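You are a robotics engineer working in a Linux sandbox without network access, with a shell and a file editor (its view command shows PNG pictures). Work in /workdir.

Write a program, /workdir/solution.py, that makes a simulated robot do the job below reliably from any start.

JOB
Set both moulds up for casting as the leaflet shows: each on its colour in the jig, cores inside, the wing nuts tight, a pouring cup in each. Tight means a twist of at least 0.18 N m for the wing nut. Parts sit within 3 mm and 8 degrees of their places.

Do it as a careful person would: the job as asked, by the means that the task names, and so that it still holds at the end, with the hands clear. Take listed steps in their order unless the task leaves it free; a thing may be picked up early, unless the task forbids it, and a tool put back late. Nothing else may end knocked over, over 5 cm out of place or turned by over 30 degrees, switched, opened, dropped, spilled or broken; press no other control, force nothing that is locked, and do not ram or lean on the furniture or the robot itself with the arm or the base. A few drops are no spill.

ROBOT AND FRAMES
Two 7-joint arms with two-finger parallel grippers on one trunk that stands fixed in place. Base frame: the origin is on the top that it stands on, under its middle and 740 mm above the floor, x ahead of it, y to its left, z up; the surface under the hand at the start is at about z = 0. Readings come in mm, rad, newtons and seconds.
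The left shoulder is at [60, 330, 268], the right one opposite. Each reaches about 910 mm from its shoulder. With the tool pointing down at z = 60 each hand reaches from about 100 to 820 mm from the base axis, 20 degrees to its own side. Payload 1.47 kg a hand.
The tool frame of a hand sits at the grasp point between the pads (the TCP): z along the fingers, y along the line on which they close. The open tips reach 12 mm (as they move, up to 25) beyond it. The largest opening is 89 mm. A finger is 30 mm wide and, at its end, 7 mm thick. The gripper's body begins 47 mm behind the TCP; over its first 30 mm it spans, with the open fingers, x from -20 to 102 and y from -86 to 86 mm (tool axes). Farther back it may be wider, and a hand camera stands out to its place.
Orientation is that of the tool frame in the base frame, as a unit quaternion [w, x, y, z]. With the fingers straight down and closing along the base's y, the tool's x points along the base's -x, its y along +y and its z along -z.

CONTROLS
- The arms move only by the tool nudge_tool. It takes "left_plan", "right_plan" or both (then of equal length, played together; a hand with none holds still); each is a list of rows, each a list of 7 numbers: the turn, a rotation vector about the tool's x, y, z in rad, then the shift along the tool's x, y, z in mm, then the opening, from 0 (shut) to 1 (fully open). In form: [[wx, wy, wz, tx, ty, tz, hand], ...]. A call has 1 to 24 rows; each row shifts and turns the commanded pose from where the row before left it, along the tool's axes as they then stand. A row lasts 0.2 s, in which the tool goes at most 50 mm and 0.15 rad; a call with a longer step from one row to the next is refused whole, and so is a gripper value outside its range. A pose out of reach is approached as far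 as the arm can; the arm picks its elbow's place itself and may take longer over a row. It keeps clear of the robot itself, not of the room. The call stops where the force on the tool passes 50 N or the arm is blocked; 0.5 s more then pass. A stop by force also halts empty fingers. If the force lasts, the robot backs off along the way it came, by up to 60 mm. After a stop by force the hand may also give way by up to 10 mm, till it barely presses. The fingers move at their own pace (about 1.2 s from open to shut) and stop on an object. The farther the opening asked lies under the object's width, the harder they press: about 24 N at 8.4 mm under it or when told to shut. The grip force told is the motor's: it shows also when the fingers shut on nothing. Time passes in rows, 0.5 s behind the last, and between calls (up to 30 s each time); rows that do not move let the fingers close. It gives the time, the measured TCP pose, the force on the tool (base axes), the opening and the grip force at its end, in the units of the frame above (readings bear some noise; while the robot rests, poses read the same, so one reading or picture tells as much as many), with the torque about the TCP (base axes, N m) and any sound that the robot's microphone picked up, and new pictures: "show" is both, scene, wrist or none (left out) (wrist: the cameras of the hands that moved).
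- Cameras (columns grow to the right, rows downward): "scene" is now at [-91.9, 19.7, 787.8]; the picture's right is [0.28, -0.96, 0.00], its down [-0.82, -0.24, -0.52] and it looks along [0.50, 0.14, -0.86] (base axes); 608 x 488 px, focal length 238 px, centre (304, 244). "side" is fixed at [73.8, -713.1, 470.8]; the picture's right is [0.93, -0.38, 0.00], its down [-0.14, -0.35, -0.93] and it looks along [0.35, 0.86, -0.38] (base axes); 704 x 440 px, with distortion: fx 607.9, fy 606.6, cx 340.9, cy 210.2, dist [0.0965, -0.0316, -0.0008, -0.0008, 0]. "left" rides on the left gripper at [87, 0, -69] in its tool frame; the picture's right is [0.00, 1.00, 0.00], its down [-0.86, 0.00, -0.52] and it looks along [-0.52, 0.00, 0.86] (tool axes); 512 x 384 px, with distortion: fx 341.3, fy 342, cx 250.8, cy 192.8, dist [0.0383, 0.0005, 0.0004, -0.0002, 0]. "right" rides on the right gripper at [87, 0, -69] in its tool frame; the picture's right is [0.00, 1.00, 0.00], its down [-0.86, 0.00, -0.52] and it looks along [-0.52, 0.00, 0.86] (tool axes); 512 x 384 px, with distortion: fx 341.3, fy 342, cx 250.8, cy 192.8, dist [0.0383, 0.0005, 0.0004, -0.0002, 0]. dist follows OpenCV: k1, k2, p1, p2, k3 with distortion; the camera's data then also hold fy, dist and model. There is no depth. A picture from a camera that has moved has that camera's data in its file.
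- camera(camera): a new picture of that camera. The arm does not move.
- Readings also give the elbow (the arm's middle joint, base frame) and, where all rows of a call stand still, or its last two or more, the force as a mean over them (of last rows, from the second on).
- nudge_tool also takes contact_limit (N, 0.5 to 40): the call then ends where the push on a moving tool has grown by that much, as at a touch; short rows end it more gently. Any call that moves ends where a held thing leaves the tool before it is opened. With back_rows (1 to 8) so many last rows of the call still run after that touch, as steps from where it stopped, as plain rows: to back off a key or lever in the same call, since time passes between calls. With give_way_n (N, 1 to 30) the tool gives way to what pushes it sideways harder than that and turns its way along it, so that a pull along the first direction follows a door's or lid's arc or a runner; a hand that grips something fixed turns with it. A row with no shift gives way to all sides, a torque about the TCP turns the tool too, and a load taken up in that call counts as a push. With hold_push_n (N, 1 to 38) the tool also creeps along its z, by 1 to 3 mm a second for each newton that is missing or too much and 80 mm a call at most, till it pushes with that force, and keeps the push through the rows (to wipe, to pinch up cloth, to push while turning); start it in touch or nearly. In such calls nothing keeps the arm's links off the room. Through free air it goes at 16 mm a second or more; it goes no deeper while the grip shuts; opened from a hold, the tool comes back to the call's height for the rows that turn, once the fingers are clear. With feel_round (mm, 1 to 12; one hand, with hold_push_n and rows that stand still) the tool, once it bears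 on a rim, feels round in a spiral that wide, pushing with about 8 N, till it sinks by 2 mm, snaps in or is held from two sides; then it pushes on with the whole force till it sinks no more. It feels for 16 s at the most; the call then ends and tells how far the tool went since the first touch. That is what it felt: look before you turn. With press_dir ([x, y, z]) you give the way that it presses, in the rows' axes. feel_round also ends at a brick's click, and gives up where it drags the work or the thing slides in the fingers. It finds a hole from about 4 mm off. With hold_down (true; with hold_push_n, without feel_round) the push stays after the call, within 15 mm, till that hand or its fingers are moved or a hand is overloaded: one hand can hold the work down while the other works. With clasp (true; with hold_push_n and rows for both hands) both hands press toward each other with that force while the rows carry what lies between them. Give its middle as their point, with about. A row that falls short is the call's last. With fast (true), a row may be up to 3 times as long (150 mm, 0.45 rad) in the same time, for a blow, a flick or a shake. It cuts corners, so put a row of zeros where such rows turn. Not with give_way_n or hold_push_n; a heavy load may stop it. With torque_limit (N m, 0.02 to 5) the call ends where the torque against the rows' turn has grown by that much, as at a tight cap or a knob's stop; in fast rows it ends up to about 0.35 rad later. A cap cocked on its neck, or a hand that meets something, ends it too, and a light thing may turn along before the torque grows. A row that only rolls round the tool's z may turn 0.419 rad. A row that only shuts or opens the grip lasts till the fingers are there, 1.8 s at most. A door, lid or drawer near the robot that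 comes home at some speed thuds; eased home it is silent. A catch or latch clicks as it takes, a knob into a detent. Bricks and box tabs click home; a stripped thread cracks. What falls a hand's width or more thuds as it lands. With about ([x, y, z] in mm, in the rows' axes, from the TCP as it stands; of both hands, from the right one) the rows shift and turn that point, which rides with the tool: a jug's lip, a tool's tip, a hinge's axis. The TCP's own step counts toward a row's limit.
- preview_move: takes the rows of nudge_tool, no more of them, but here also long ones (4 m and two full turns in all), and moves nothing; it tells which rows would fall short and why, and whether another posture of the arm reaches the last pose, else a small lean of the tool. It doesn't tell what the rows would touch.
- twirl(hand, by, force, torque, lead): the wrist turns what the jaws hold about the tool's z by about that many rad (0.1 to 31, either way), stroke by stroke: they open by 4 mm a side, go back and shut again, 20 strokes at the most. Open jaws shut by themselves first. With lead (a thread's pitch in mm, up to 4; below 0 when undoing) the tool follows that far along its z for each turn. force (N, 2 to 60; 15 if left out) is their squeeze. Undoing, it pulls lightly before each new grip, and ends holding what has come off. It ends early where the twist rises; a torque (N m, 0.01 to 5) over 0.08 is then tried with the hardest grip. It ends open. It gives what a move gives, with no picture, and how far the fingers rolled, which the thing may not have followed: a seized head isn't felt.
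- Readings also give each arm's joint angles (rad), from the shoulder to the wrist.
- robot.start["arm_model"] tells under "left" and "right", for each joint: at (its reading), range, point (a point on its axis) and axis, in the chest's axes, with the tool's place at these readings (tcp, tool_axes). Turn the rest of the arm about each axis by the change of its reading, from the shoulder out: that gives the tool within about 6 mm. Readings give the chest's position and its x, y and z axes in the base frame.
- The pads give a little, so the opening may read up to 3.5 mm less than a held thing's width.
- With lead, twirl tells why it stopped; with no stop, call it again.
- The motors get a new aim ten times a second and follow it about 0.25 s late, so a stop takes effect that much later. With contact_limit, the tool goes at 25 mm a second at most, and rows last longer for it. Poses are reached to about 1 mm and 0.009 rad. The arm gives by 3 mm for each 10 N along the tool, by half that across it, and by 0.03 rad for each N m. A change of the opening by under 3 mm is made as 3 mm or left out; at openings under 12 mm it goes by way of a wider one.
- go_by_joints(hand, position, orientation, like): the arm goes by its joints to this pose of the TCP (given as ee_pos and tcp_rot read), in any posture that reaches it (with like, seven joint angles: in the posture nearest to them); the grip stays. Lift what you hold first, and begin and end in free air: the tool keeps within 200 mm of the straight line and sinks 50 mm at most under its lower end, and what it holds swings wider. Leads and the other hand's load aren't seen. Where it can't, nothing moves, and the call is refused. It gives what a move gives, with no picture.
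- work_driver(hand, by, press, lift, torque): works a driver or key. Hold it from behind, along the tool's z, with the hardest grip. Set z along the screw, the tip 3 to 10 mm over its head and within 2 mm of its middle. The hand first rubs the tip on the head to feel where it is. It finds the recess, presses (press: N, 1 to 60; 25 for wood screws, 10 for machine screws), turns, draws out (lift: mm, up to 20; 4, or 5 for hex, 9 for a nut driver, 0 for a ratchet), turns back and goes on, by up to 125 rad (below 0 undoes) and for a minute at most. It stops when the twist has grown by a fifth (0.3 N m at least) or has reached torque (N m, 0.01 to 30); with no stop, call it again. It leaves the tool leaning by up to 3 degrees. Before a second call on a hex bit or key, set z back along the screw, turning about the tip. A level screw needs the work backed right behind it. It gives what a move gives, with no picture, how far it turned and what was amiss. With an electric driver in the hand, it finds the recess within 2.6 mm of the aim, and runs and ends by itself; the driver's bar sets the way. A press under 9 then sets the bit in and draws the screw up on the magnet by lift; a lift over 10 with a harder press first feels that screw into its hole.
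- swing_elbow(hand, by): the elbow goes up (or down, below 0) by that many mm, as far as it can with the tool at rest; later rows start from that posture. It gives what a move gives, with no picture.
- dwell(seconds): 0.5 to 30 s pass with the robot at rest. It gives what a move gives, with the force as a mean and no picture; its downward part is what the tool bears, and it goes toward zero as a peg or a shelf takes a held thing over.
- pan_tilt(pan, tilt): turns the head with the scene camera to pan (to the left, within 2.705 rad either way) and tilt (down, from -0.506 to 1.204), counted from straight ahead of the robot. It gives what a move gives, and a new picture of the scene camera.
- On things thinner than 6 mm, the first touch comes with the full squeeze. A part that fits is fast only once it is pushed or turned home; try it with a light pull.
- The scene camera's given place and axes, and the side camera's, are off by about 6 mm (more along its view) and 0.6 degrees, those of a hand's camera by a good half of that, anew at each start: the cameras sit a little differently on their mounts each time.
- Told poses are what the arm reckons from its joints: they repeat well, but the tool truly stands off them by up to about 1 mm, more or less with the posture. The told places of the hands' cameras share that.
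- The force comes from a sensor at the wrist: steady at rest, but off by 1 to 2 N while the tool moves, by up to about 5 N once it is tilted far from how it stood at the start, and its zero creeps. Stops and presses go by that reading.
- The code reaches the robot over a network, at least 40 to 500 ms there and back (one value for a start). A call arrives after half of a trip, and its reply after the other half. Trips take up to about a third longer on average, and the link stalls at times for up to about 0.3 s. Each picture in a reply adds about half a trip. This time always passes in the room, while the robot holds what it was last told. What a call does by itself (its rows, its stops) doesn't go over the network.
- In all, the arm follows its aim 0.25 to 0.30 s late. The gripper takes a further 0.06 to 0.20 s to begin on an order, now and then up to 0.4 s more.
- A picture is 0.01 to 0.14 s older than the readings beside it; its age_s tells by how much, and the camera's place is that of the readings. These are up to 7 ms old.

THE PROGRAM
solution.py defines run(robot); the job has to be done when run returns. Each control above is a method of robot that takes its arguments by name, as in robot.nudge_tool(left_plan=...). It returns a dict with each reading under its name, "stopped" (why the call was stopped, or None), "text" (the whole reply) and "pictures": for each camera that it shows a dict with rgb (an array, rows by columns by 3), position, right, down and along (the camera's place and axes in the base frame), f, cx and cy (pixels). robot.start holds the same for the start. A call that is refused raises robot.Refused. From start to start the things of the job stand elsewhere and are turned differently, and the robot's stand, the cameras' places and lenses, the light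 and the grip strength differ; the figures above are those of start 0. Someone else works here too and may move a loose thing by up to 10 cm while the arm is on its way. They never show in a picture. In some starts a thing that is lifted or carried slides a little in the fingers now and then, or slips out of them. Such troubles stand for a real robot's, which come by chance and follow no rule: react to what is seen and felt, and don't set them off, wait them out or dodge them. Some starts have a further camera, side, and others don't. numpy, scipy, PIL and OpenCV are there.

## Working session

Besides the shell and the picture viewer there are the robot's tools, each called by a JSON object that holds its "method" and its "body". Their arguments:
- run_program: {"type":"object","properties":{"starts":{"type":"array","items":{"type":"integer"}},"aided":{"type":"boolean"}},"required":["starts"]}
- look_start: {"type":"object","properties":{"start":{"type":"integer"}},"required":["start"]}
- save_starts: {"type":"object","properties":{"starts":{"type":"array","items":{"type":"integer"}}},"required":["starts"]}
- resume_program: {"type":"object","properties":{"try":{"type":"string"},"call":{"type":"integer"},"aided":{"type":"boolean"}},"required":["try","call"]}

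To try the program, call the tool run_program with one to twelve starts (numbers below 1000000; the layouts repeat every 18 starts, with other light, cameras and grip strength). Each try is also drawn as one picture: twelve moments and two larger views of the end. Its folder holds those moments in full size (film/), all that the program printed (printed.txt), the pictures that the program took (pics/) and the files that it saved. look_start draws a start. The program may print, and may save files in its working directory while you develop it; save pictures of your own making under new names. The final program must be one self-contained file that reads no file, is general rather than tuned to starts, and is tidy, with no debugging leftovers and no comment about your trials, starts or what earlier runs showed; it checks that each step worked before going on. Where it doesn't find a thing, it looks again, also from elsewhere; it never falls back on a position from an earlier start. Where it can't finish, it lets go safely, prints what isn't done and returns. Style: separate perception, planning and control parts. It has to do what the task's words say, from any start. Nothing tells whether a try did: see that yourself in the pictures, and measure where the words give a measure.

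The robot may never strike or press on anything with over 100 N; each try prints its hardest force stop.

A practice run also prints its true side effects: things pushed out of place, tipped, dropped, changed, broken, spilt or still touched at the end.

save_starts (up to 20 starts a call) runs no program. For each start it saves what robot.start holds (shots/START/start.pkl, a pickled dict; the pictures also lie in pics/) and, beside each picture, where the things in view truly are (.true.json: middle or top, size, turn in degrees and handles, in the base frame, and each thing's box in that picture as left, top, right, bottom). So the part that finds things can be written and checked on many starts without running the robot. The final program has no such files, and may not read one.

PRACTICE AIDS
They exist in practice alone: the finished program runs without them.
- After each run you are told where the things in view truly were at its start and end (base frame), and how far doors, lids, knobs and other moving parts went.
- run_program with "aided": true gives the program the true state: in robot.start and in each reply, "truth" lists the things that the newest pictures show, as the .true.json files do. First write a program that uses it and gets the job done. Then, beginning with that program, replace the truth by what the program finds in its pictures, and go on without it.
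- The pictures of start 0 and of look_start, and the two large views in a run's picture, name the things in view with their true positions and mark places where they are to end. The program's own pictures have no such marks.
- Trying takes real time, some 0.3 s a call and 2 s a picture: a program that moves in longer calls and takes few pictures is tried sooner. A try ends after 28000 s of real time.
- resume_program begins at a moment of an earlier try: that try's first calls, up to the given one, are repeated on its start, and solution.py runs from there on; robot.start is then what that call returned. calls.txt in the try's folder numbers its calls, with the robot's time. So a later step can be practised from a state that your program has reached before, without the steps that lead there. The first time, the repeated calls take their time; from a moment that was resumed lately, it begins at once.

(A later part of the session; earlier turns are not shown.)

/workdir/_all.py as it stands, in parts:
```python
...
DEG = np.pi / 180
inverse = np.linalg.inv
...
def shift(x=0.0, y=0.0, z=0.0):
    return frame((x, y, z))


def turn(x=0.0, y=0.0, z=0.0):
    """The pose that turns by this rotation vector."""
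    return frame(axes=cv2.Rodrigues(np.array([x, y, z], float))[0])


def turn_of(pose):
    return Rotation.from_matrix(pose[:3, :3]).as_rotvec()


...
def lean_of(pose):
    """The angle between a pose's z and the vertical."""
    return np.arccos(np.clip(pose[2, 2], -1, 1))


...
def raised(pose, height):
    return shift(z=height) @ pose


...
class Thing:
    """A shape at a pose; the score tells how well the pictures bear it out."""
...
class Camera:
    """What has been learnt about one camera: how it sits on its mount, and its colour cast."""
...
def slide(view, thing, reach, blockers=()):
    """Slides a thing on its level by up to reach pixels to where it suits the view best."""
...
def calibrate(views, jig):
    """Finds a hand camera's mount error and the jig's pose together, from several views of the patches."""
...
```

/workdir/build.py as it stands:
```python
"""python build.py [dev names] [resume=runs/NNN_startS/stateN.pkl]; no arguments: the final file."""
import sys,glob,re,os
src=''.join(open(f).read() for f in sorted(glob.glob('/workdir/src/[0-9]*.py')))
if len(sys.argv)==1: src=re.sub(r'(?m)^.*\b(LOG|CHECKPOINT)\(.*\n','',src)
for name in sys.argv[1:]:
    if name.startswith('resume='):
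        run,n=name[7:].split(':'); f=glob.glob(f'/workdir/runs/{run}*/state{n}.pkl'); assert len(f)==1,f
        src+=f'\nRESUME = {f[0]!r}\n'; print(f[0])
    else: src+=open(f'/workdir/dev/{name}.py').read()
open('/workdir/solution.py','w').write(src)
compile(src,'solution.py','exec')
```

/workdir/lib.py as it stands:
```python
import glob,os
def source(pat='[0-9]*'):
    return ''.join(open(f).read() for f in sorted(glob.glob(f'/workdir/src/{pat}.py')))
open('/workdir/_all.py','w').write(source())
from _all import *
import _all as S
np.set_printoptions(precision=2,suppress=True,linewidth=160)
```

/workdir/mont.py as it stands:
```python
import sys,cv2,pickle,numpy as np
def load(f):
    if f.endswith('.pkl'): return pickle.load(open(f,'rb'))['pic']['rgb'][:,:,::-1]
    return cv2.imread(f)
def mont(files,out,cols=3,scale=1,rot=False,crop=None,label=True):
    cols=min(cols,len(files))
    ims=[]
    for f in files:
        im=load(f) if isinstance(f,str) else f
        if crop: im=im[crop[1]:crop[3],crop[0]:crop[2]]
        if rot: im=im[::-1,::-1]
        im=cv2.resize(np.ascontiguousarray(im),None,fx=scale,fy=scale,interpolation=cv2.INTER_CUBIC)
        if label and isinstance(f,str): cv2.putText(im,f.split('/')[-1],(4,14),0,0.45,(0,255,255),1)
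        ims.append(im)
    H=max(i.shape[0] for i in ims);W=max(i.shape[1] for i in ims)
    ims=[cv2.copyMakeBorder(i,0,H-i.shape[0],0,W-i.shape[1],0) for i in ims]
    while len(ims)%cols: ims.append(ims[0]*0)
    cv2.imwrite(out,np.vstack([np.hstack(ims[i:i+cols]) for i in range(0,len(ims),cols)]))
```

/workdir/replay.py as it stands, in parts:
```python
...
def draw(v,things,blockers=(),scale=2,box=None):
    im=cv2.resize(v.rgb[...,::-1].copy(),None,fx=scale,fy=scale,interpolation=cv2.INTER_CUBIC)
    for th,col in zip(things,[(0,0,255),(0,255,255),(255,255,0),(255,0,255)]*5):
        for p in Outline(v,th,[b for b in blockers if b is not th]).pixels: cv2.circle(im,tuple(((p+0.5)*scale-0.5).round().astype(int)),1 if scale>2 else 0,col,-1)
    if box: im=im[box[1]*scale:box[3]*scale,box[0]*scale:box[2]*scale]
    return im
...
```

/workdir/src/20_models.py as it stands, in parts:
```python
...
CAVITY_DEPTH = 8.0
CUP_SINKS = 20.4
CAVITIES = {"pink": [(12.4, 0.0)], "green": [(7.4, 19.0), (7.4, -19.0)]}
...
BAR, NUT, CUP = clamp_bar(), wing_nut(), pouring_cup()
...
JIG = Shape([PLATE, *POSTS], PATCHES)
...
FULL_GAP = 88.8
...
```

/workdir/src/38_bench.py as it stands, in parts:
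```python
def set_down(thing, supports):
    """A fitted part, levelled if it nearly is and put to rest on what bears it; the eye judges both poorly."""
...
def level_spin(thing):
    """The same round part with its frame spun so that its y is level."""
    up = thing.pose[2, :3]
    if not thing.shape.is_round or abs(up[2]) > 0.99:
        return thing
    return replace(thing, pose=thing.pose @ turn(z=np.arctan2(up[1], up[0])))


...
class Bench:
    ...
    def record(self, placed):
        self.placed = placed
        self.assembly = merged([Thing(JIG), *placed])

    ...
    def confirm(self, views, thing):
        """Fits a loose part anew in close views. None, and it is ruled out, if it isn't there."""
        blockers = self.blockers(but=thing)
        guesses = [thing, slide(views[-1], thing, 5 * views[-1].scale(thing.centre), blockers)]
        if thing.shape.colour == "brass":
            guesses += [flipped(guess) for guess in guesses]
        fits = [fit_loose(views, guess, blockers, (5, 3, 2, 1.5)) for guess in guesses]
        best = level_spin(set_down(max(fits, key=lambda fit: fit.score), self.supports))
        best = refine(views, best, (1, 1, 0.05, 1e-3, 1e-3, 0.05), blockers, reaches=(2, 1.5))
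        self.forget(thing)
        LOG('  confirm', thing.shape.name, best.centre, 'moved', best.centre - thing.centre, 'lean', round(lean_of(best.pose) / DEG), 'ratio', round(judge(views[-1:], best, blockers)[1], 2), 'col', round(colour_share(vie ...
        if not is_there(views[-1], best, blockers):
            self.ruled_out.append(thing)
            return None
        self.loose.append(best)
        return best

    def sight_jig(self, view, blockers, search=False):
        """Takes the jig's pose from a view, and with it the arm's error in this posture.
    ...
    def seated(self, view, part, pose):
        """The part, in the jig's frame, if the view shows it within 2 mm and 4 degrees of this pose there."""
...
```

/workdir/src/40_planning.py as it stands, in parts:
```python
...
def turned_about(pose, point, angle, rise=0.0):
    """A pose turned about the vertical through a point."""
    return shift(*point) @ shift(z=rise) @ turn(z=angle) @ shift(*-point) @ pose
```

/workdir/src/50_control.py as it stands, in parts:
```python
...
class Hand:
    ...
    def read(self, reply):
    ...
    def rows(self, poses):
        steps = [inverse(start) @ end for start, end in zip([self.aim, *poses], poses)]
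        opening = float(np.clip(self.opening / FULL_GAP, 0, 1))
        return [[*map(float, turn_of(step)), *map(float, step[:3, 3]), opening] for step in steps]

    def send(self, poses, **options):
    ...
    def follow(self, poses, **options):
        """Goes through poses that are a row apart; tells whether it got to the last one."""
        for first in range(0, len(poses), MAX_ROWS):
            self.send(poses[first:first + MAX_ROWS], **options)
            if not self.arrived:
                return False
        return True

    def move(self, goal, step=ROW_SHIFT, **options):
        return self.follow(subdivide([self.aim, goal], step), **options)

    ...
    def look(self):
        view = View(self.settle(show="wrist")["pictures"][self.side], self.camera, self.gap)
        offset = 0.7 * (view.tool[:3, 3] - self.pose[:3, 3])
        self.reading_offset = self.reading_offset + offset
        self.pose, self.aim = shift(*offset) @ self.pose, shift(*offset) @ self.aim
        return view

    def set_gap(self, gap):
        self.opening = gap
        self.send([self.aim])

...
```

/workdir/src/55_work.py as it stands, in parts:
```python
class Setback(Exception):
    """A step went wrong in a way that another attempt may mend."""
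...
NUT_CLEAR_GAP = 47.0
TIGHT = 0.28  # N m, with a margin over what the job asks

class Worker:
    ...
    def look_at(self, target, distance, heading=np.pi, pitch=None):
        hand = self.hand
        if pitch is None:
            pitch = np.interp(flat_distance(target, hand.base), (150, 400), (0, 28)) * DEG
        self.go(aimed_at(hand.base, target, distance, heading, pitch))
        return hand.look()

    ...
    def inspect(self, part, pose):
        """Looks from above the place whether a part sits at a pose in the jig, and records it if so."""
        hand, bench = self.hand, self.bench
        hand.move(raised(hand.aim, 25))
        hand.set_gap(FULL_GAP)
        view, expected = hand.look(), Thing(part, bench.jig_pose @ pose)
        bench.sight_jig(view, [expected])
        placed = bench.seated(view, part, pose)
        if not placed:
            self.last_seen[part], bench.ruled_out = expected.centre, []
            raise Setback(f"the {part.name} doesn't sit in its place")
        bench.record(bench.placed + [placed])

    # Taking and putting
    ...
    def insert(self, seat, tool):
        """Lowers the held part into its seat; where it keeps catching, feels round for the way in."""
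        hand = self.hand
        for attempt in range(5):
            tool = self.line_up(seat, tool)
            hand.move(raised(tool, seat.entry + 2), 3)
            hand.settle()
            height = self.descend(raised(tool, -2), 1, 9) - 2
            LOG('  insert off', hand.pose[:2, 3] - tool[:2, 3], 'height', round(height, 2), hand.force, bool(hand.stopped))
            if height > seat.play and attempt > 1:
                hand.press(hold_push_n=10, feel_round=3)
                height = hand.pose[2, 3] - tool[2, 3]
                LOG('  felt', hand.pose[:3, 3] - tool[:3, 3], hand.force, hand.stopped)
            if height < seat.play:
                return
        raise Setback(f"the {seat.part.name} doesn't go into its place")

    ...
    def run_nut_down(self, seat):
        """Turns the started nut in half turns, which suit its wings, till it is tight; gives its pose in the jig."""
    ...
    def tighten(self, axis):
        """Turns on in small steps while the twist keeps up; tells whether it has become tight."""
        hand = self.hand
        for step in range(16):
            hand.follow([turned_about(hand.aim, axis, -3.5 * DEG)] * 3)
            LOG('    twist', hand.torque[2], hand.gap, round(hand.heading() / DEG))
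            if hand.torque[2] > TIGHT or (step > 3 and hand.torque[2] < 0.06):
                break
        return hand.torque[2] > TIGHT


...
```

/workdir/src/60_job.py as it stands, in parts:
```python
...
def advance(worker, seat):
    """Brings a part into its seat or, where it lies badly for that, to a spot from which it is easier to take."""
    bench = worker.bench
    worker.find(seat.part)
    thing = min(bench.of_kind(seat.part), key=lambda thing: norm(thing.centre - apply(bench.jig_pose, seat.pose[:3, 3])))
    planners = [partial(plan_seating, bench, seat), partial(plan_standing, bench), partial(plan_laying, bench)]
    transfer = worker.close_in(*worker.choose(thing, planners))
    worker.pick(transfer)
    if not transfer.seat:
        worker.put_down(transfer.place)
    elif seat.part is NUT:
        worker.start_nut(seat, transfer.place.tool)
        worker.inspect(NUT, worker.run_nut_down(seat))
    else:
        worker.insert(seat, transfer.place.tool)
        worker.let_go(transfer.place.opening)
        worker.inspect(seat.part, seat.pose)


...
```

View /workdir/start0/pics/000_side.png

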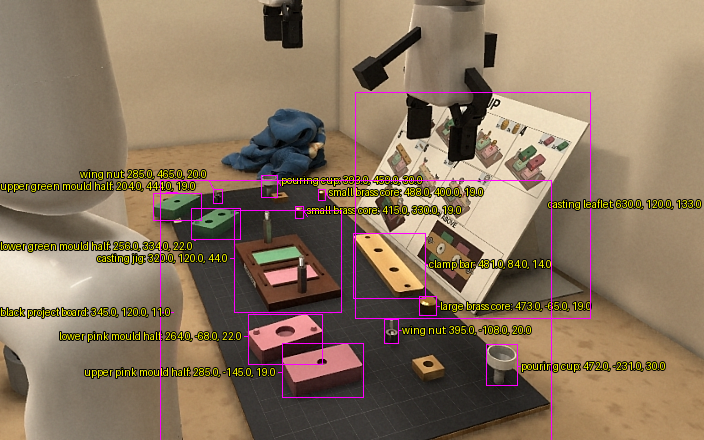

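```bash
cd /workdir; ls runs; ls runs/021*/ | head -30; cat runs/021*/calls.txt | tail -5; cat truth.py; ls shots | head -50 | tr '\n' ' '
```

```text
002_start1
003_start0
004_start0
004_start16
005_start0
006_start0
007_start11
008_start0
009_start1
009_start12
010_start19
010_start20
010_start22
010_start24
010_start25
010_start29
010_start30
010_start32
010_start33
010_start35
011_start3
012_start3
012_start8
013_start3
014_start3
015_start3
016_start3
017_start3
018_start3
019_start3
020_start3
021_start3
calls.txt
film
film.png
log.txt
look060.pkl
look061.pkl
look062.pkl
look063.pkl
look064.pkl
look065.pkl
look066.pkl
look067.pkl
look068.pkl
look069.pkl
look070.pkl
look071.pkl
look072.pkl
look073.pkl
look074.pkl
look075.pkl
look076.pkl
look077.pkl
look078.pkl
look079.pkl
look080.pkl
look081.pkl
look082.pkl
look083.pkl
look084.pkl
look085.pkl
969 1804.0 s nudge_tool
970 1805.6 s nudge_tool
971 1806.8 s nudge_tool
972 1808.4 s nudge_tool
973 1811.8 s go_by_joints
import json,glob,sys
def things(s):
    out={}
    for f in glob.glob(f'shots/{s}/pics/*.true.json'):
        for t in json.load(open(f))['things']:
            out[(t['name'],tuple(t['centre']))]=t
    return sorted(out.values(),key=lambda t:t['name'])
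if __name__=='__main__':
    import pickle
    for s in sys.argv[1:]:
        d=pickle.load(open(f'shots/{s}/start.pkl','rb'))
        print('==',s,list(d['pictures']),d['left_ee_pos'],d['right_ee_pos'],d['head pan, tilt'],d['chest position'])
        for t in things(s): print('  ',t['name'],t['centre'],t['size'],t['yaw'],t['foot_top_z'], {k:v for k,v in t.items() if k not in('name','centre','size','yaw','foot_top_z','box','tilt')})
0 1 10 11 12 13 14 15 16 17 2 3 4 5 6 7 8 9 
```

```bash
cd /workdir; cp -r src src_bak3; python - <<'EOF'
import re
def sub(f,a,b,n=1):
    p='/workdir/src/'+f; s=open(p).read(); assert s.count(a)>=1,(f,a); open(p,'w').write(s.replace(a,b) if n==0 else s.replace(a,b,n))
sub('20_models.py','CUP_SINKS = 20.4','CUP_SINKS = 15.5')
sub('50_control.py','''        steps = [inverse(start) @ end for start, end in zip([self.aim, *poses], poses)]
        opening = float(np.clip(self.opening / FULL_GAP, 0, 1))
        return [[*map(float, turn_of(step)), *map(float, step[:3, 3]), opening] for step in steps]
''','''        """The rows that lead through the poses; each makes up for the rounding of those before it."""
        rows, reached = [], self.aim
        for pose in poses:
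            step = inverse(reached) @ pose
            rotation, offset = turn_of(step).round(3), step[:3, 3].round(1)
            rows.append([*rotation.tolist(), *offset.tolist(), float(np.clip(self.opening / FULL_GAP, 0, 1))])
            reached = reached @ shift(*offset) @ turn(*rotation)
        return rows
''')
sub('55_work.py','TIGHT = 0.28','TIGHT = 0.26')
sub('55_work.py','''        for step in range(16):
            hand.follow([turned_about(hand.aim, axis, -3.5 * DEG)] * 3)''','''        for step in range(28):
            hand.follow([turned_about(hand.aim, axis, -2 * DEG)] * 3)''')
sub('55_work.py','(step > 3 and hand.torque[2] < 0.06)','(step > 6 and hand.torque[2] < 0.06)')
sub('38_bench.py','''        best = level_spin(set_down(max(fits, key=lambda fit: fit.score), self.supports))
''','''        best = max(fits, key=lambda fit: fit.score * (0.85 if lean_of(fit.pose) > 150 * DEG else 1))
        best = level_spin(set_down(best, self.supports))
''')
sub('55_work.py','''        """Looks from above the place whether a part sits at a pose in the jig, and records it if so."""
        hand, bench = self.hand, self.bench
        hand.move(raised(hand.aim, 25))
        hand.set_gap(FULL_GAP)
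        view, expected = hand.look(), Thing(part, bench.jig_pose @ pose)
        bench.sight_jig(view, [expected])
        placed = bench.seated(view, part, pose)
        if not placed:
            self.last_seen[part], bench.ruled_out = expected.centre, []
            raise Setback(f"the {part.name} doesn't sit in its place")
        bench.record(bench.placed + [placed])
''','''        """Looks whether a part sits at a pose in the jig, if need be from several sides, and records it if so."""
        hand, bench = self.hand, self.bench
        hand.move(raised(hand.aim, 25))
        hand.set_gap(FULL_GAP)
        expected = Thing(part, bench.jig_pose @ pose)
        for heading in (None, 180, 120, 240):
            view = self.look_at(expected.centre, 175, heading * DEG) if heading else hand.look()
            bench.sight_jig(view, [expected])
            placed = bench.seated(view, part, pose)
            if placed:
                return bench.record(bench.placed + [placed])
        self.last_seen[part], bench.ruled_out = expected.centre, []
        raise Setback(f"the {part.name} doesn't sit in its place")
''')
sub('55_work.py','for attempt in range(5):','for attempt in range(4):')
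sub('60_job.py','''        worker.inspect(NUT, worker.run_nut_down(seat))
''','''        bench.record(bench.placed + [Thing(NUT, worker.run_nut_down(seat))])
''')
EOF
python build.py log
```

```text
(no output)
```

{"method": "run_program", "body": {"starts": [3,4,5,6]}}

```text
start 3: the program ran to its end; ended at 823 s after 498 calls; force stops 0; side effects: none; picture: runs/022_start3/film.png
truly, at the start (base frame, mm): lower green mould half middle [248.0, 277.0, 22.0], turned -107.0 degrees; upper green mould half middle [209.0, 392.0, 19.0], turned 28.0 degrees; small brass core middle [426.0, 120.0, 19.0], turned -21.0 degrees; small brass core middle [457.0, 89.0, 19.0], turned -29.0 degrees; lower pink mould half middle [285.0, -55.0, 22.0], turned -90.0 degrees; upper pink mould half middle [285.0, -145.0, 19.0], turned -90.0 degrees; large brass core middle [414.0, -89.0, 19.0], turned 96.0 degrees; clamp bar middle [462.0, 285.0, 14.0], turned -107.0 degrees; pouring cup middle [499.0, 425.0, 30.0], turned -152.0 degrees; pouring cup middle [298.0, -210.0, 30.0], turned 136.0 degrees; wing nut middle [289.0, 438.0, 20.0], turned -141.0 degrees; wing nut middle [371.0, -247.0, 20.0], turned -154.0 degrees; casting leaflet middle [630.0, 120.0, 133.0], turned -90.0 degrees; casting jig middle [320.0, 120.0, 44.0], turned -90.0 degrees; black project board middle [345.0, 120.0, 11.0], turned -90.0 degrees
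truly, at the end (base frame, mm): lower green mould half middle [321.0, 155.0, 36.0], turned -90.0 degrees; upper green mould half middle [321.0, 155.0, 53.0], turned 89.0 degrees; small brass core middle [340.0, 155.0, 45.0], turned -34.0 degrees; small brass core middle [302.0, 154.0, 45.0], turned -32.0 degrees; lower pink mould half middle [320.0, 82.0, 36.0], turned -90.0 degrees; upper pink mould half middle [320.0, 82.0, 53.0], turned -90.0 degrees; large brass core middle [320.0, 82.0, 45.0], turned 85.0 degrees; clamp bar middle [321.0, 118.0, 68.0], turned 90.0 degrees; pouring cup middle [321.0, 154.0, 78.0], turned 124.0 degrees; pouring cup middle [320.0, 82.0, 78.0], turned -168.0 degrees; wing nut middle [321.0, 208.0, 84.0], turned -77.0 degrees; wing nut middle [320.0, 28.0, 84.0], turned 5.0 degrees; blue t-shirt middle [497.0, 673.0, 44.0], its own corners (two of the hem, then the upper outer ends) [[489.0, 767.0, 3.0], [515.0, 663.0, 2.0], [368.0, 754.0, 12.0], [557.0, 742.0, 1.0]], the middle of its top edge [465.0, 563.0, 5.0], 12% lying open

start 4: the program ran to its end; ended at 1350 s after 717 calls; force stops 0; side effects: none; picture: runs/022_start4/film.png
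truly, at the start (base frame, mm): lower green mould half middle [233.0, 186.0, 22.0], turned -11.0 degrees; upper green mould half middle [191.0, 295.0, 19.0], turned -84.0 degrees; small brass core middle [427.0, -67.0, 19.0], turned 167.0 degrees; small brass core middle [309.0, 232.0, 19.0], turned -76.0 degrees; lower pink mould half middle [254.0, -134.0, 22.0], turned -70.0 degrees; upper pink mould half middle [285.0, -245.0, 19.0], turned -90.0 degrees; large brass core middle [434.0, -236.0, 19.0], turned 105.0 degrees; clamp bar middle [477.0, 83.0, 14.0], turned -85.0 degrees; pouring cup middle [397.0, 348.0, 30.0], turned 83.0 degrees; pouring cup middle [383.0, -309.0, 30.0], turned 170.0 degrees; wing nut middle [193.0, 370.0, 20.0], turned 5.0 degrees; wing nut middle [284.0, -355.0, 20.0], turned -73.0 degrees; casting jig middle [320.0, 20.0, 44.0], turned -90.0 degrees; black project board middle [345.0, 20.0, 11.0], turned -90.0 degrees; casting leaflet middle [625.0, 34.0, 133.0], turned -91.0 degrees
truly, at the end (base frame, mm): lower green mould half middle [319.0, 57.0, 36.0], turned 91.0 degrees; upper green mould half middle [319.0, 57.0, 53.0], turned -90.0 degrees; small brass core middle [339.0, 58.0, 45.0], turned -93.0 degrees; small brass core middle [301.0, 57.0, 45.0], turned -127.0 degrees; lower pink mould half middle [319.0, -15.0, 36.0], turned -90.0 degrees; upper pink mould half middle [319.0, -14.0, 53.0], turned -90.0 degrees; large brass core middle [319.0, -15.0, 45.0], turned 124.0 degrees; clamp bar middle [319.0, 21.0, 68.0], turned -90.0 degrees; pouring cup middle [397.0, 348.0, 30.0], turned 83.0 degrees; pouring cup middle [383.0, -309.0, 30.0], turned 170.0 degrees; wing nut middle [193.0, 370.0, 20.0], turned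 5.0 degrees; wing nut middle [319.0, 112.0, 84.0], turned -172.0 degrees; blue t-shirt middle [497.0, 573.0, 44.0], its own corners (two of the hem, then the upper outer ends) [[489.0, 667.0, 3.0], [515.0, 563.0, 2.0], [369.0, 654.0, 12.0], [557.0, 642.0, 1.0]], the middle of its top edge [466.0, 463.0, 5.0], 12% lying open
Setback: the lower green mould half slipped out of the fingers.
Setback: the large brass core slipped out of the fingers.
Setback: the jig wasn't where it had been.
Setback: the clamp bar slipped out of the fingers.
Setback: the wing nut isn't where it was.
Setback: the wing nut isn't where it was.
Setback: neither hand has a way to take the wing nut.
Setback: neither hand has a way to take the wing nut.
Setback: neither hand has a way to take the wing nut.
Setback: neither hand has a way to take the wing nut.
Setback: neither hand has a way to take the wing nut.
Setback: neither hand has a way to take the wing nut.
Setback: neither hand has a way to take the wing nut.
Setback: neither hand has a way to take the wing nut.
Setback: neither hand has a way to take the wing nut.
Not done: the wing nut isn't in its place.
Not done: the pouring cup isn't in its place.
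Not done: the pouring cup isn't in its place.

start 5: the program ran to its end; ended at 976 s after 546 calls; force stops 0; side effects: none; picture: runs/022_start5/film.png
truly, at the start (base frame, mm): lower green mould half middle [206.0, 267.0, 22.0], turned 81.0 degrees; upper green mould half middle [217.0, 407.0, 19.0], turned 45.0 degrees; small brass core middle [457.0, 263.0, 19.0], turned 37.0 degrees; small brass core middle [410.0, 197.0, 19.0], turned 161.0 degrees; lower pink mould half middle [243.0, -117.0, 22.0], turned 116.0 degrees; upper pink mould half middle [260.0, -241.0, 19.0], turned 155.0 degrees; large brass core middle [489.0, -138.0, 19.0], turned -13.0 degrees; clamp bar middle [445.0, 70.0, 14.0], turned -90.0 degrees; pouring cup middle [464.0, 449.0, 30.0], turned 130.0 degrees; pouring cup middle [373.0, -194.0, 30.0], turned 14.0 degrees; wing nut middle [285.0, 415.0, 20.0], turned -90.0 degrees; wing nut middle [410.0, -295.0, 20.0], turned 60.0 degrees; casting jig middle [320.0, 70.0, 44.0], turned -90.0 degrees; black project board middle [345.0, 70.0, 11.0], turned -90.0 degrees; casting leaflet middle [621.0, -24.0, 133.0], turned -91.0 degrees
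truly, at the end (base frame, mm): lower green mould half middle [320.0, 105.0, 36.0], turned 90.0 degrees; upper green mould half middle [320.0, 105.0, 53.0], turned 90.0 degrees; small brass core middle [301.0, 106.0, 45.0], turned 26.0 degrees; small brass core middle [339.0, 105.0, 45.0], turned 147.0 degrees; lower pink mould half middle [319.0, 33.0, 36.0], turned 90.0 degrees; upper pink mould half middle [319.0, 34.0, 53.0], turned 90.0 degrees; large brass core middle [320.0, 33.0, 45.0], turned 13.0 degrees; clamp bar middle [320.0, 69.0, 68.0], turned -90.0 degrees; pouring cup middle [319.0, 34.0, 78.0], turned 57.0 degrees; pouring cup middle [319.0, 105.0, 78.0], turned 62.0 degrees; wing nut middle [320.0, 160.0, 84.0], turned 95.0 degrees; wing nut middle [319.0, -20.0, 84.0], turned 172.0 degrees; blue t-shirt middle [497.0, 623.0, 44.0], its own corners (two of the hem, then the upper outer ends) [[489.0, 717.0, 3.0], [515.0, 613.0, 2.0], [369.0, 704.0, 12.0], [557.0, 692.0, 1.0]], the middle of its top edge [465.0, 513.0, 5.0], 12% lying open
Setback: the clamp bar slipped out of the fingers.

start 6: the program ran to its end; ended at 883 s after 542 calls; force stops 0; side effects: none; picture: runs/022_start6/film.png
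truly, at the start (base frame, mm): lower green mould half middle [209.0, 173.0, 22.0], turned -80.0 degrees; upper green mould half middle [285.0, 285.0, 19.0], turned -90.0 degrees; small brass core middle [443.0, 202.0, 19.0], turned -30.0 degrees; small brass core middle [502.0, 192.0, 19.0], turned -170.0 degrees; lower pink mould half middle [258.0, -155.0, 22.0], turned -113.0 degrees; upper pink mould half middle [273.0, -293.0, 19.0], turned -116.0 degrees; large brass core middle [495.0, -231.0, 19.0], turned -73.0 degrees; clamp bar middle [445.0, 20.0, 14.0], turned -90.0 degrees; pouring cup middle [357.0, 395.0, 30.0], turned 145.0 degrees; pouring cup middle [359.0, -169.0, 30.0], turned -107.0 degrees; wing nut middle [206.0, 339.0, 20.0], turned -153.0 degrees; wing nut middle [434.0, -258.0, 20.0], turned 143.0 degrees; casting jig middle [320.0, 20.0, 44.0], turned -90.0 degrees; black project board middle [345.0, 20.0, 11.0], turned -90.0 degrees; casting leaflet middle [623.0, 43.0, 133.0], turned -90.0 degrees
truly, at the end (base frame, mm): lower green mould half middle [321.0, 56.0, 36.0], turned -90.0 degrees; upper green mould half middle [321.0, 56.0, 53.0], turned -90.0 degrees; small brass core middle [340.0, 56.0, 45.0], turned -67.0 degrees; small brass core middle [302.0, 56.0, 45.0], turned -169.0 degrees; lower pink mould half middle [320.0, -15.0, 36.0], turned -90.0 degrees; upper pink mould half middle [320.0, -16.0, 53.0], turned -90.0 degrees; large brass core middle [320.0, -16.0, 45.0], turned -27.0 degrees; clamp bar middle [321.0, 21.0, 68.0], turned -90.0 degrees; pouring cup middle [320.0, -15.0, 78.0], turned 60.0 degrees; pouring cup middle [320.0, 56.0, 78.0], turned -62.0 degrees; wing nut middle [320.0, 110.0, 84.0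], turned 7.0 degrees; wing nut middle [320.0, -70.0, 84.0], turned -10.0 degrees; blue t-shirt middle [497.0, 573.0, 44.0], its own corners (two of the hem, then the upper outer ends) [[489.0, 667.0, 3.0], [515.0, 563.0, 2.0], [369.0, 654.0, 12.0], [557.0, 642.0, 1.0]], the middle of its top edge [466.0, 463.0, 5.0], 12% lying open
```

View /workdir/runs/022_start3/film.png

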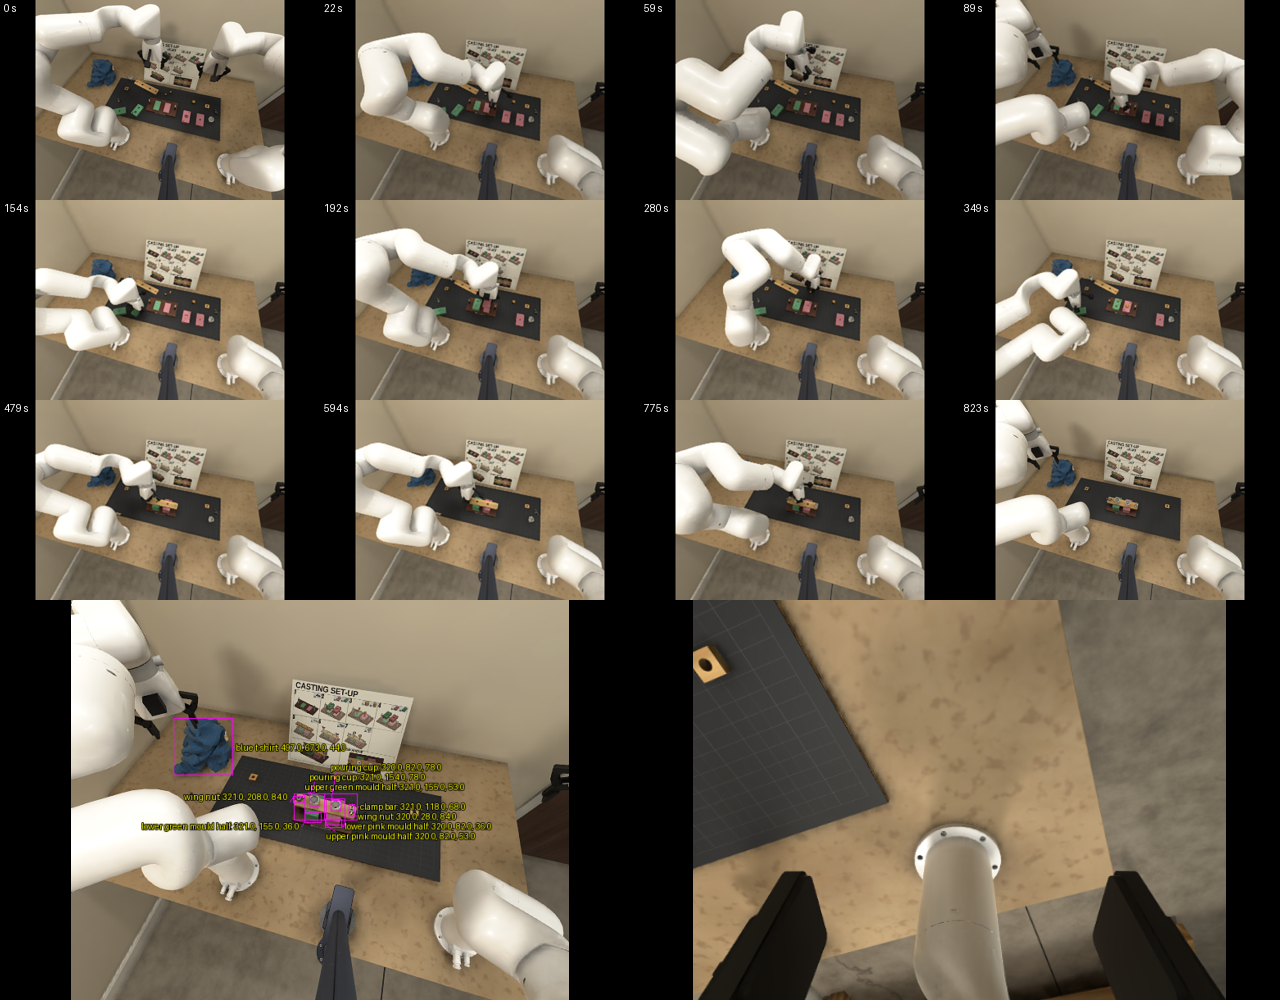

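```bash
cd /workdir; ./lg 022_start4 170 | grep -v 'stroke\|twist\|  jig' | head -120
```

```text
== 022_start4
calibrated left [319.33  20.11  22.61] [0.91 0.44 0.89] 0.14
calibrated right [320.93  20.44  19.13] [ 0.02 -5.49 13.63] 0.31
stock [('lower pin', 254, -132, 18, 584), ('upper pin', 286, -244, 15, 529), ('lower gre', 232, 186, 18, 586), ('upper gre', 190, 295, 15, 365), ('clamp bar', 476, 83, 10
@63 t=118 SEAT lower green mould half
  confirm lower green mould half [232.06 185.89  21.13] moved [-0.28  0.01  3.5 ] lean 0 ratio 0.74 col 1.0 [422, 422]
  confirm lower green mould half [231.95 185.92  21.22] moved [-0.11  0.03  0.1 ] lean 0 ratio 0.7 col 1.0 [899, 899]
  pick left [231.95 185.9   41.11] pitch 0 w 48 open 66 57.0 head 119 226 cost 0.2 0.3 1.2
  gripped 46.3 err [-0.07 -0.73 -0.14] [0.4 0.2 0.1]
  go fell short left [319.38  56.11  66.4 ] [249.98 159.53 126.65] stopped in row 6 (left hand): the held thing left the tool; the commanded pose is now the measured one 
SETBACK the lower green mould half slipped out of the fingers
@81 t=174 SEAT lower green mould half
  confirm lower green mould half [235.92 178.65  21.17] moved [-0.19 -0.19  0.05] lean 0 ratio 0.74 col 0.99 [418, 418]
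  confirm lower green mould half [236.03 178.54  21.22] moved [ 0.11 -0.11  0.06] lean 0 ratio 0.68 col 1.0 [869, 869]
  pick left [236.02 178.51  41.11] pitch 0 w 48 open 66 57.0 head 126 226 cost 0.2 0.2 1.2
  gripped 46.3 err [-0.29  0.19 -0.58] [ 0.3  0.  -0.1]
  held [-0.2   0.06 -0.36] [0.02 0.05 0.07] ratio 0.77 549 [549, 550, 21, 549, 549]
  insert off [-0.19  0.34] height -0.33 [-2.4  2.3  4.8] False
  seated [-0.25  0.36 -0.24] [-0.04  0.06 -0.22] 0.74 0.98
@110 t=229 SEAT lower pink mould half
  confirm lower pink mould half [ 256.   -134.75   17.41] moved [ 1.83 -2.26 -0.21] lean 0 ratio 0.78 col 0.99 [482, 480]
  confirm lower pink mould half [ 256.1  -134.87   17.16] moved [ 0.1  -0.12 -0.26] lean 0 ratio 0.75 col 0.99 [1001, 1001]
  pick right [ 256.16 -134.84   37.04] pitch 0 w 48 open 66 57.0 head 154 129 cost 0.2 0.1 1.3
  gripped 46.3 err [ 0.76 -0.19 -0.73] [-1.1 -1.2  2.6]
  held [-0.02  0.61  0.01] [-0.09 -0.19 -0.01] ratio 0.79 499 [499, 98, 192, 499, 499]
  insert off [0.18 0.17] height 0.31 [-0.1 -1.3  1.2] True
  seated [-0.04  0.41 -0.39] [0.33 0.59 0.05] 0.78 1.0
@138 t=272 SEAT small brass core
  confirm small brass core [428.27 -67.91  14.62] moved [ 1.03 -0.58 -0.  ] lean 0 ratio 1.01 col 0.89 [99, 99, 80, 77]
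  confirm small brass core [428.67 -67.73  14.58] moved [ 0.4   0.18 -0.04] lean 0 ratio 0.91 col 0.94 [190, 194, 174, 171]
  pick right [428.67 -67.73  39.55] pitch 0 w 13.8 open 31.8 22.8 head 161 245 cost 1.4 0.0 1.5
  gripped 14.0 err [ 0.4   0.04 -0.26] [-0.2 -0.1  0.3]
  held [-0.3   0.67  0.33] [-0.   -0.5  -0.03] ratio 0.73 78 [77, 77, 78, 18, 77]
  insert off [0.56 0.61] height 1.28 [-0.6 -1.2  7.5] False
  seated [ 0.05  0.57 -0.23] [0.82 0.76 0.16] 0.84 0.82
@163 t=328 SEAT small brass core
  confirm small brass core [308.05 231.88  18.11] moved [-0.15 -0.3   3.49] lean 0 ratio 0.97 col 0.9 [79, 80, 79, 79]
  confirm small brass core [307.84 231.89  18.14] moved [-0.21  0.01  0.03] lean 0 ratio 0.98 col 0.91 [190, 188, 185, 186]
  pick left [307.83 231.9   43.11] pitch 0 w 13.8 open 31.8 22.8 head 212 183 cost 1.4 0.1 0.9
  gripped 14.0 err [ 0.17 -0.36 -0.11] [0.4 0.  0. ]
  held [-0.27  0.15 -0.08] [-0.43  0.38 -0.02] ratio 0.71 64 [64, 64, 64, 63, 64]
  insert off [-0.03 -0.01] height 5.26 [-0.3  0.5  0.5] True
  held [ 0.05 -0.06 -0.13] [-0.   -0.13  0.  ] ratio 0.68 60 [61, 63, 60, 60, 61]
  insert off [ 0.02 -0.17] height 5.54 [-0.5  0.1  0.8] True
  held [-0.02  0.06 -0.03] [ 0.    0.2  -0.05] ratio 0.69 62 [62, 63, 62, 61, 61]
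  insert off [ 0.25 -0.01] height -1.59 [-0.7  0.8  3.1] False
  seated [ 0.44 -0.11 -0.4 ] [-0.48 -0.92  0.05] 0.89 0.83
@201 t=398 SEAT large brass core
  confirm large brass core [ 435.19 -237.31   14.62] moved [ 1.87 -1.22 -0.01] lean 0 ratio 1.03 col 0.89 [182, 181, 21, 136]
  confirm large brass core [ 435.55 -237.57   14.57] moved [ 0.36 -0.26 -0.04] lean 0 ratio 0.97 col 0.63 [367, 371, 183, 293]
  pick right [ 435.55 -237.57   39.49] pitch 0 w 23.8 open 41.8 32.8 head 163 174 cost 1.4 0.0 0.7
  gripped 23.9 err [ 0.25 -0.08 -0.59] [-0.3 -0.6  0.3]
  go fell short right [320.37 -15.9   81.01] [ 366.81 -106.71  112.88] stopped in row 7 (right hand): the held thing left the tool; the commanded pose is now the measured
SETBACK the large brass core slipped out of the fingers
@221 t=435 SEAT large brass core
  confirm large brass core [ 396.7  -164.86   14.62] moved [-0.3   0.41 -0.  ] lean 0 ratio 1.03 col 0.44 [183, 185, 98, 126]
  confirm large brass core [ 396.67 -164.92   14.68] moved [-0.03 -0.06  0.05] lean 0 ratio 0.98 col 0.52 [393, 393, 296, 296]
  pick right [ 396.68 -164.92   39.59] pitch 0 w 23.8 open 41.8 32.8 head 196 174 cost 1.4 0.1 0.7
  gripped 23.9 err [0.14 0.2  0.25] [-0.1 -0.4  0.1]
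  held [-0.61  0.69  0.48] [-0.32 -0.42 -0.19] ratio 0.84 176 [175, 112, 175, 176, 116]
SETBACK the jig wasn't where it had been
  held [ 0.06 -0.07  0.27] [ 0.02 -0.43 -0.67] ratio 0.91 198 [198, 198, 198, 198, 141]
  put down [ 396.81 -165.36   15.01] 0 True
@255 t=501 SEAT large brass core
  confirm large brass core [ 396.21 -165.29   14.63] moved [-0.59  0.05 -0.  ] lean 0 ratio 1.02 col 0.44 [186, 184, 121, 133]
  confirm large brass core [ 396.42 -165.16   14.56] moved [ 0.21  0.14 -0.06] lean 0 ratio 0.99 col 0.54 [398, 388, 203, 285]
  pick right [ 396.42 -165.16   39.48] pitch 0 w 23.8 open 41.8 32.8 head 194 174 cost 1.4 0.0 0.7
  gripped 23.7 err [-0.05 -0.32  0.22] [-0.1  0.1  0.2]
  held [-0.54  0.58  0.49] [ 0.13 -0.28 -0.21] ratio 0.86 181 [181, 102, 181, 181, 110]
  insert off [0.65 0.83] height 2.13 [-0.8 -1.2  1.5] True
  held [-0.32  0.06  0.07] [-0.06 -0.13 -0.12] ratio 0.83 173 [173, 173, 172, 109, 104]
  insert off [ 0.21 -0.63] height 2.12 [ 0.  -0.3  1.4] True
  held [ 0.15 -0.03  0.09] [-0.06  0.01 -0.12] ratio 0.83 175 [175, 175, 173, 175, 109]
  insert off [-0.54 -0.3 ] height 1.62 [-1.9 -2.6  7.4] False
  seated [-0.39  0.19  0.6 ] [ 0.19 -0.14  0.16] 0.87 0.81
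@288 t=558 SEAT upper green mould half
  no reach left [189.93 294.92  36.01] 201 [-0. -0. -1.] 10 row 10: joint 2, 4 at its end (1 is at the shoulder); short 
  no reach left [197.89 295.77  37.51] 200 [-0. -0. -1.] 10 row 10: joint 2, 4 at its end (1 is at the shoulder); short 
  confirm upper green mould half [190.05 295.06  18.68] moved [0.12 0.14 3.56] lean 0 ratio 0.7 col 0.98 [298, 298]
  confirm upper green mould half [190.04 294.76  18.74] moved [-0.01 -0.29  0.06] lean 0 ratio 0.67 col 0.98 [580, 581]
  pick left [193.94 295.19  40.78] pitch -10 w 48 open 66 57.0 head 201 226 cost 1.0 0.9 0.2
  gripped 46.3 err [ 0.77  0.19 -0.88] [ 0.7 -0.3  0.1]
  held [ 0.46  0.08 -0.19] [-0.15  0.09  0.13] ratio 0.72 341 [342, 65, 36, 342, 341]
  insert off [0.13 0.24] height -0.8 [-0.5  0.7  2.5] False
  seated [ 0.23  0.09 -0.54] [ 0.11 -0.04  0.11] 0.68 0.98
@317 t=600 SEAT upper pink mould half
  confirm upper pink mould half [ 286.71 -246.11   14.97] moved [ 0.96 -2.54 -0.16] lean 0 ratio 0.82 col 0.98 [409, 409]
  confirm upper pink mould half [ 286.73 -246.42   14.79] moved [ 0.03 -0.32 -0.18] lean 0 ratio 0.78 col 0.98 [811, 812]
  pick right [ 286.79 -246.43   35.67] pitch 0 w 48 open 66 57.0 head 159 129 cost 0.0 0.0 0.2
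  gripped 46.3 err [ 0.75 -0.52 -0.22] [-0.9 -0.3  1.4]
  held [-0.01  0.57  0.37] [ 0.04 -0.36  0.08] ratio 0.78 364 [364, 87, 364, 67, 365]
  insert off [0.14 0.34] height 0.53 [-0.4 -1.3  1.2] True
  seated [-0.19  0.4   0.23] [0.48 0.67 0.08] 0.76 0.99
@343 t=644 SEAT clamp bar
  confirm clamp bar [478.58  82.94   9.86] moved [ 2.69 -0.04 -0.26] lean 0 ratio 0.76 col 0.97 [505, 500]
  confirm clamp bar [478.94  82.9    9.72] moved [ 0.36 -0.04 -0.15] lean 0 ratio 0.73 col 0.97 [812, 812]
  pick right [478.92  82.96  30.88] pitch 0 w 46 open 64 55.0 head 229 216 cost 1.3 1.7 0.4
  gripped 46.1 err [ 0.61  0.24 -2.06] [-1.6  0.7  3.8]
  go fell short right [321.69  19.08 107.78] [407.52  54.09 122.14] stopped in row 5 (right hand): the held thing left the tool; the commanded pose is now the measured on
SETBACK the clamp bar slipped out of the fingers
@365 t=676 SEAT clamp bar
  confirm clamp bar [468.47  76.69   9.82] moved [ 0.48  0.74 -0.3 ] lean 0 ratio 0.76 col 0.97 [512, 512]
  confirm clamp bar [468.74  76.62   9.6 ] moved [ 0.26 -0.07 -0.23] lean 0 ratio 0.7 col 0.97 [858, 858]
  pick right [468.72  76.66  30.76] pitch 0 w 46 open 64 55.0 head 228 216 cost 1.3 1.5 0.4
  gripped 46.1 err [ 1.16  0.23 -1.99] [-1.7 -0.3  3.5]
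  held [0.2  0.45 0.49] [-0.11 -0.11  0.02] ratio 0.72 454 [454, 454, 290, 454, 241]
  insert off [ 0.26 -0.23] height 0.3 [-0.9 -0.1  3.4] False
  seated [-0.41 -0.24 -0.08] [0.09 0.36 0.25] 0.75 0.96
@394 t=725 SEAT wing nut
  no reach left [192.21 369.97  35.37] 168 [-0. -0. -1.] 10 row 10: joint 2, 4 at its end (1 is at the shoulder); short 
  no reach right [192.21 369.97  32.37] 106 [-0. -0. -1.] 24 row 24: the arm would meet the other arm; short by 30.0 mm a
  no reach left [192.21 369.97  40.69] 258 [ 0. -0. -1.] 10 row 9: the arm would meet the robot's body; short by 21.0 mm
  no reach left [192.21 369.97  40.69] 78 [-0.  0. -1.] 10 row 9: the arm would meet the robot's body; short by 30.0 mm
  no reach left [196.19 370.31  35.37] 168 [-0. -0. -1.] 10 row 10: joint 2, 4 at its end (1 is at the shoulder); short 
  no reach left [191.51 377.94  40.69] 255 [ 0. -0. -1.] 10 row 9: the arm would meet the robot's body; short by 8.0 mm 
  no reach left [191.51 377.94  40.69] 75 [-0.  0. -1.] 10 row 9: the arm would meet the robot's body; short by 28.0 mm
  no reach left [192.49 366.67  40.4 ] 260 [-0.02  0.17 -0.98] 10 row 9: the arm would meet the robot's body; short by 30.0 mm
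  no reach left [191.92 373.27  40.4 ] 77 [ 0.02 -0.17 -0.98] 10 row 9: the arm would meet the robot's body; short by 28.0 mm
  no reach left [191.92 373.27  40.4 ] 257 [ 0.02 -0.17 -0.98] 10 row 9: the arm would meet the robot's body; short by 11.0 mm
  no reach left [192.49 366.67  40.4 ] 80 [-0.02  0.17 -0.98] 10 row 9: the arm would meet the robot's body; short by 30.0 mm
```

```bash
cd /workdir; ./lg 022_start4 150 | grep -v 'stroke\|twist\|  jig\|no reach' | sed -n '108,150p'; grep -c 'no reach' runs/022_start4/log.txt; grep -h calibrated runs/022*/log.txt; grep -h -B1 'SEAT' runs/022*/log.txt | grep twist
```

```text
  confirm wing nut [190.24 369.5   19.11] moved [-1.96 -0.47  3.49] lean 0 ratio 0.19 col 0.51 [69, 68]
SETBACK the wing nut isn't where it was
@428 t=749 SEAT wing nut
  confirm wing nut [ 284.41 -356.9    15.62] moved [-0.29 -3.64 -3.5 ] lean 0 ratio 0.67 col 0.82 [-8, 113]
  confirm wing nut [ 284.4  -357.31   15.58] moved [-0.01 -0.41 -0.04] lean 0 ratio 0.36 col 0.83 [178, 181]
  pick right [ 284.4  -357.3    32.33] pitch 0 w 17.4 open 35.4 26.4 head 113 180 cost 0.0 1.1 0.9
  gripped 17.6 err [ 0.28  0.04 -1.99] [-1.1  0.3  1.7]
  held [-0.4   0.63  0.82] [-1.36 -0.87 -0.19] ratio 0.58 143 [145, 145, 126, 124, 145]
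  insert off [-0.09  0.53] height 1.24 [-2.7 -2.5  6.7] False
  started 2.1420471919335426 [-0.7 -3.5  4.7] 0.03 None
@530 t=947 SEAT wing nut
  confirm wing nut [143.9   80.92   3.71] moved [-0.64  1.05 -0.  ] lean 98 ratio 0.03 col 0.0 [0, 0]
SETBACK the wing nut isn't where it was
@602 t=1085 SEAT wing nut
SETBACK neither hand has a way to take the wing nut
@706 t=1292 SEAT wing nut
SETBACK neither hand has a way to take the wing nut
@707 t=1299 SEAT wing nut
SETBACK neither hand has a way to take the wing nut
@708 t=1306 SEAT wing nut
SETBACK neither hand has a way to take the wing nut
@709 t=1312 SEAT wing nut
SETBACK neither hand has a way to take the wing nut
@710 t=1318 SEAT wing nut
SETBACK neither hand has a way to take the wing nut
@711 t=1325 SEAT wing nut
SETBACK neither hand has a way to take the wing nut
@712 t=1332 SEAT wing nut
SETBACK neither hand has a way to take the wing nut
@713 t=1338 SEAT wing nut
SETBACK neither hand has a way to take the wing nut
@714 t=1345 end
Setback: neither hand has a way to take the wing nut.
Setback: neither hand has a way to take the wing nut.
Setback: neither hand has a way to take the wing nut.
Setback: neither hand has a way to take the wing nut.
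Setback: neither hand has a way to take the wing nut.
Not done: the wing nut isn't in its place.
Not done: the pouring cup isn't in its place.
Not done: the pouring cup isn't in its place.
21
calibrated left [320.07 118.69  21.84] [-5.26 -1.88 -2.83] 0.14
calibrated right [319.94 120.56  23.1 ] [-0.67 -0.85 -0.17] 0.1
calibrated left [319.33  20.11  22.61] [0.91 0.44 0.89] 0.14
calibrated right [320.93  20.44  19.13] [ 0.02 -5.49 13.63] 0.31
calibrated left [320.76  70.55  22.31] [-1.92  0.55  0.45] 0.12
calibrated right [319.27  70.09  23.56] [ 2.63 -1.79  1.63] 0.12
calibrated left [319.49  19.5   22.54] [-0.78 -0.55  0.62] 0.13
calibrated right [319.84  20.16  23.36] [ 5.84  0.55 -0.04] 0.1
    twist 0.28 16.8 105
    twist 0.27 16.4 109
    twist 0.27 17.2 104
    twist 0.3 16.4 107
    twist 0.3 16.0 100
    twist 0.31 16.5 105
    twist 0.27 16.5 103
```

```bash
cd /workdir; cat > t_cal2.py <<'EOF'
from replay import *
import sys
run=sys.argv[1]; first=int(sys.argv[2])
vs=[look(run,n)[0] for n in range(first,first+7)]
cam=Camera()
for v in vs: v.camera=cam
d=look(run,first)[3]
jig=Thing(JIG,d['jig']); print(jig.pose[:3,3])
j,miss=calibrate(vs,slide(vs[0],jig,40)); print(j.pose[:3,3],cam.mount_error[:3,3],turn_of(cam.mount_error)/DEG,miss)
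mont([draw(v,[j],scale=1) for v in vs],'m1.png',cols=4,scale=0.75)
EOF
rm -f m1.png; python t_cal2.py 022_start4 14
```

```text
[319.33  20.11  22.61]
[320.93  20.44  19.13] [ 0.02 -5.49 13.63] [-0.94  0.65  0.07] 0.3087351340599353
```

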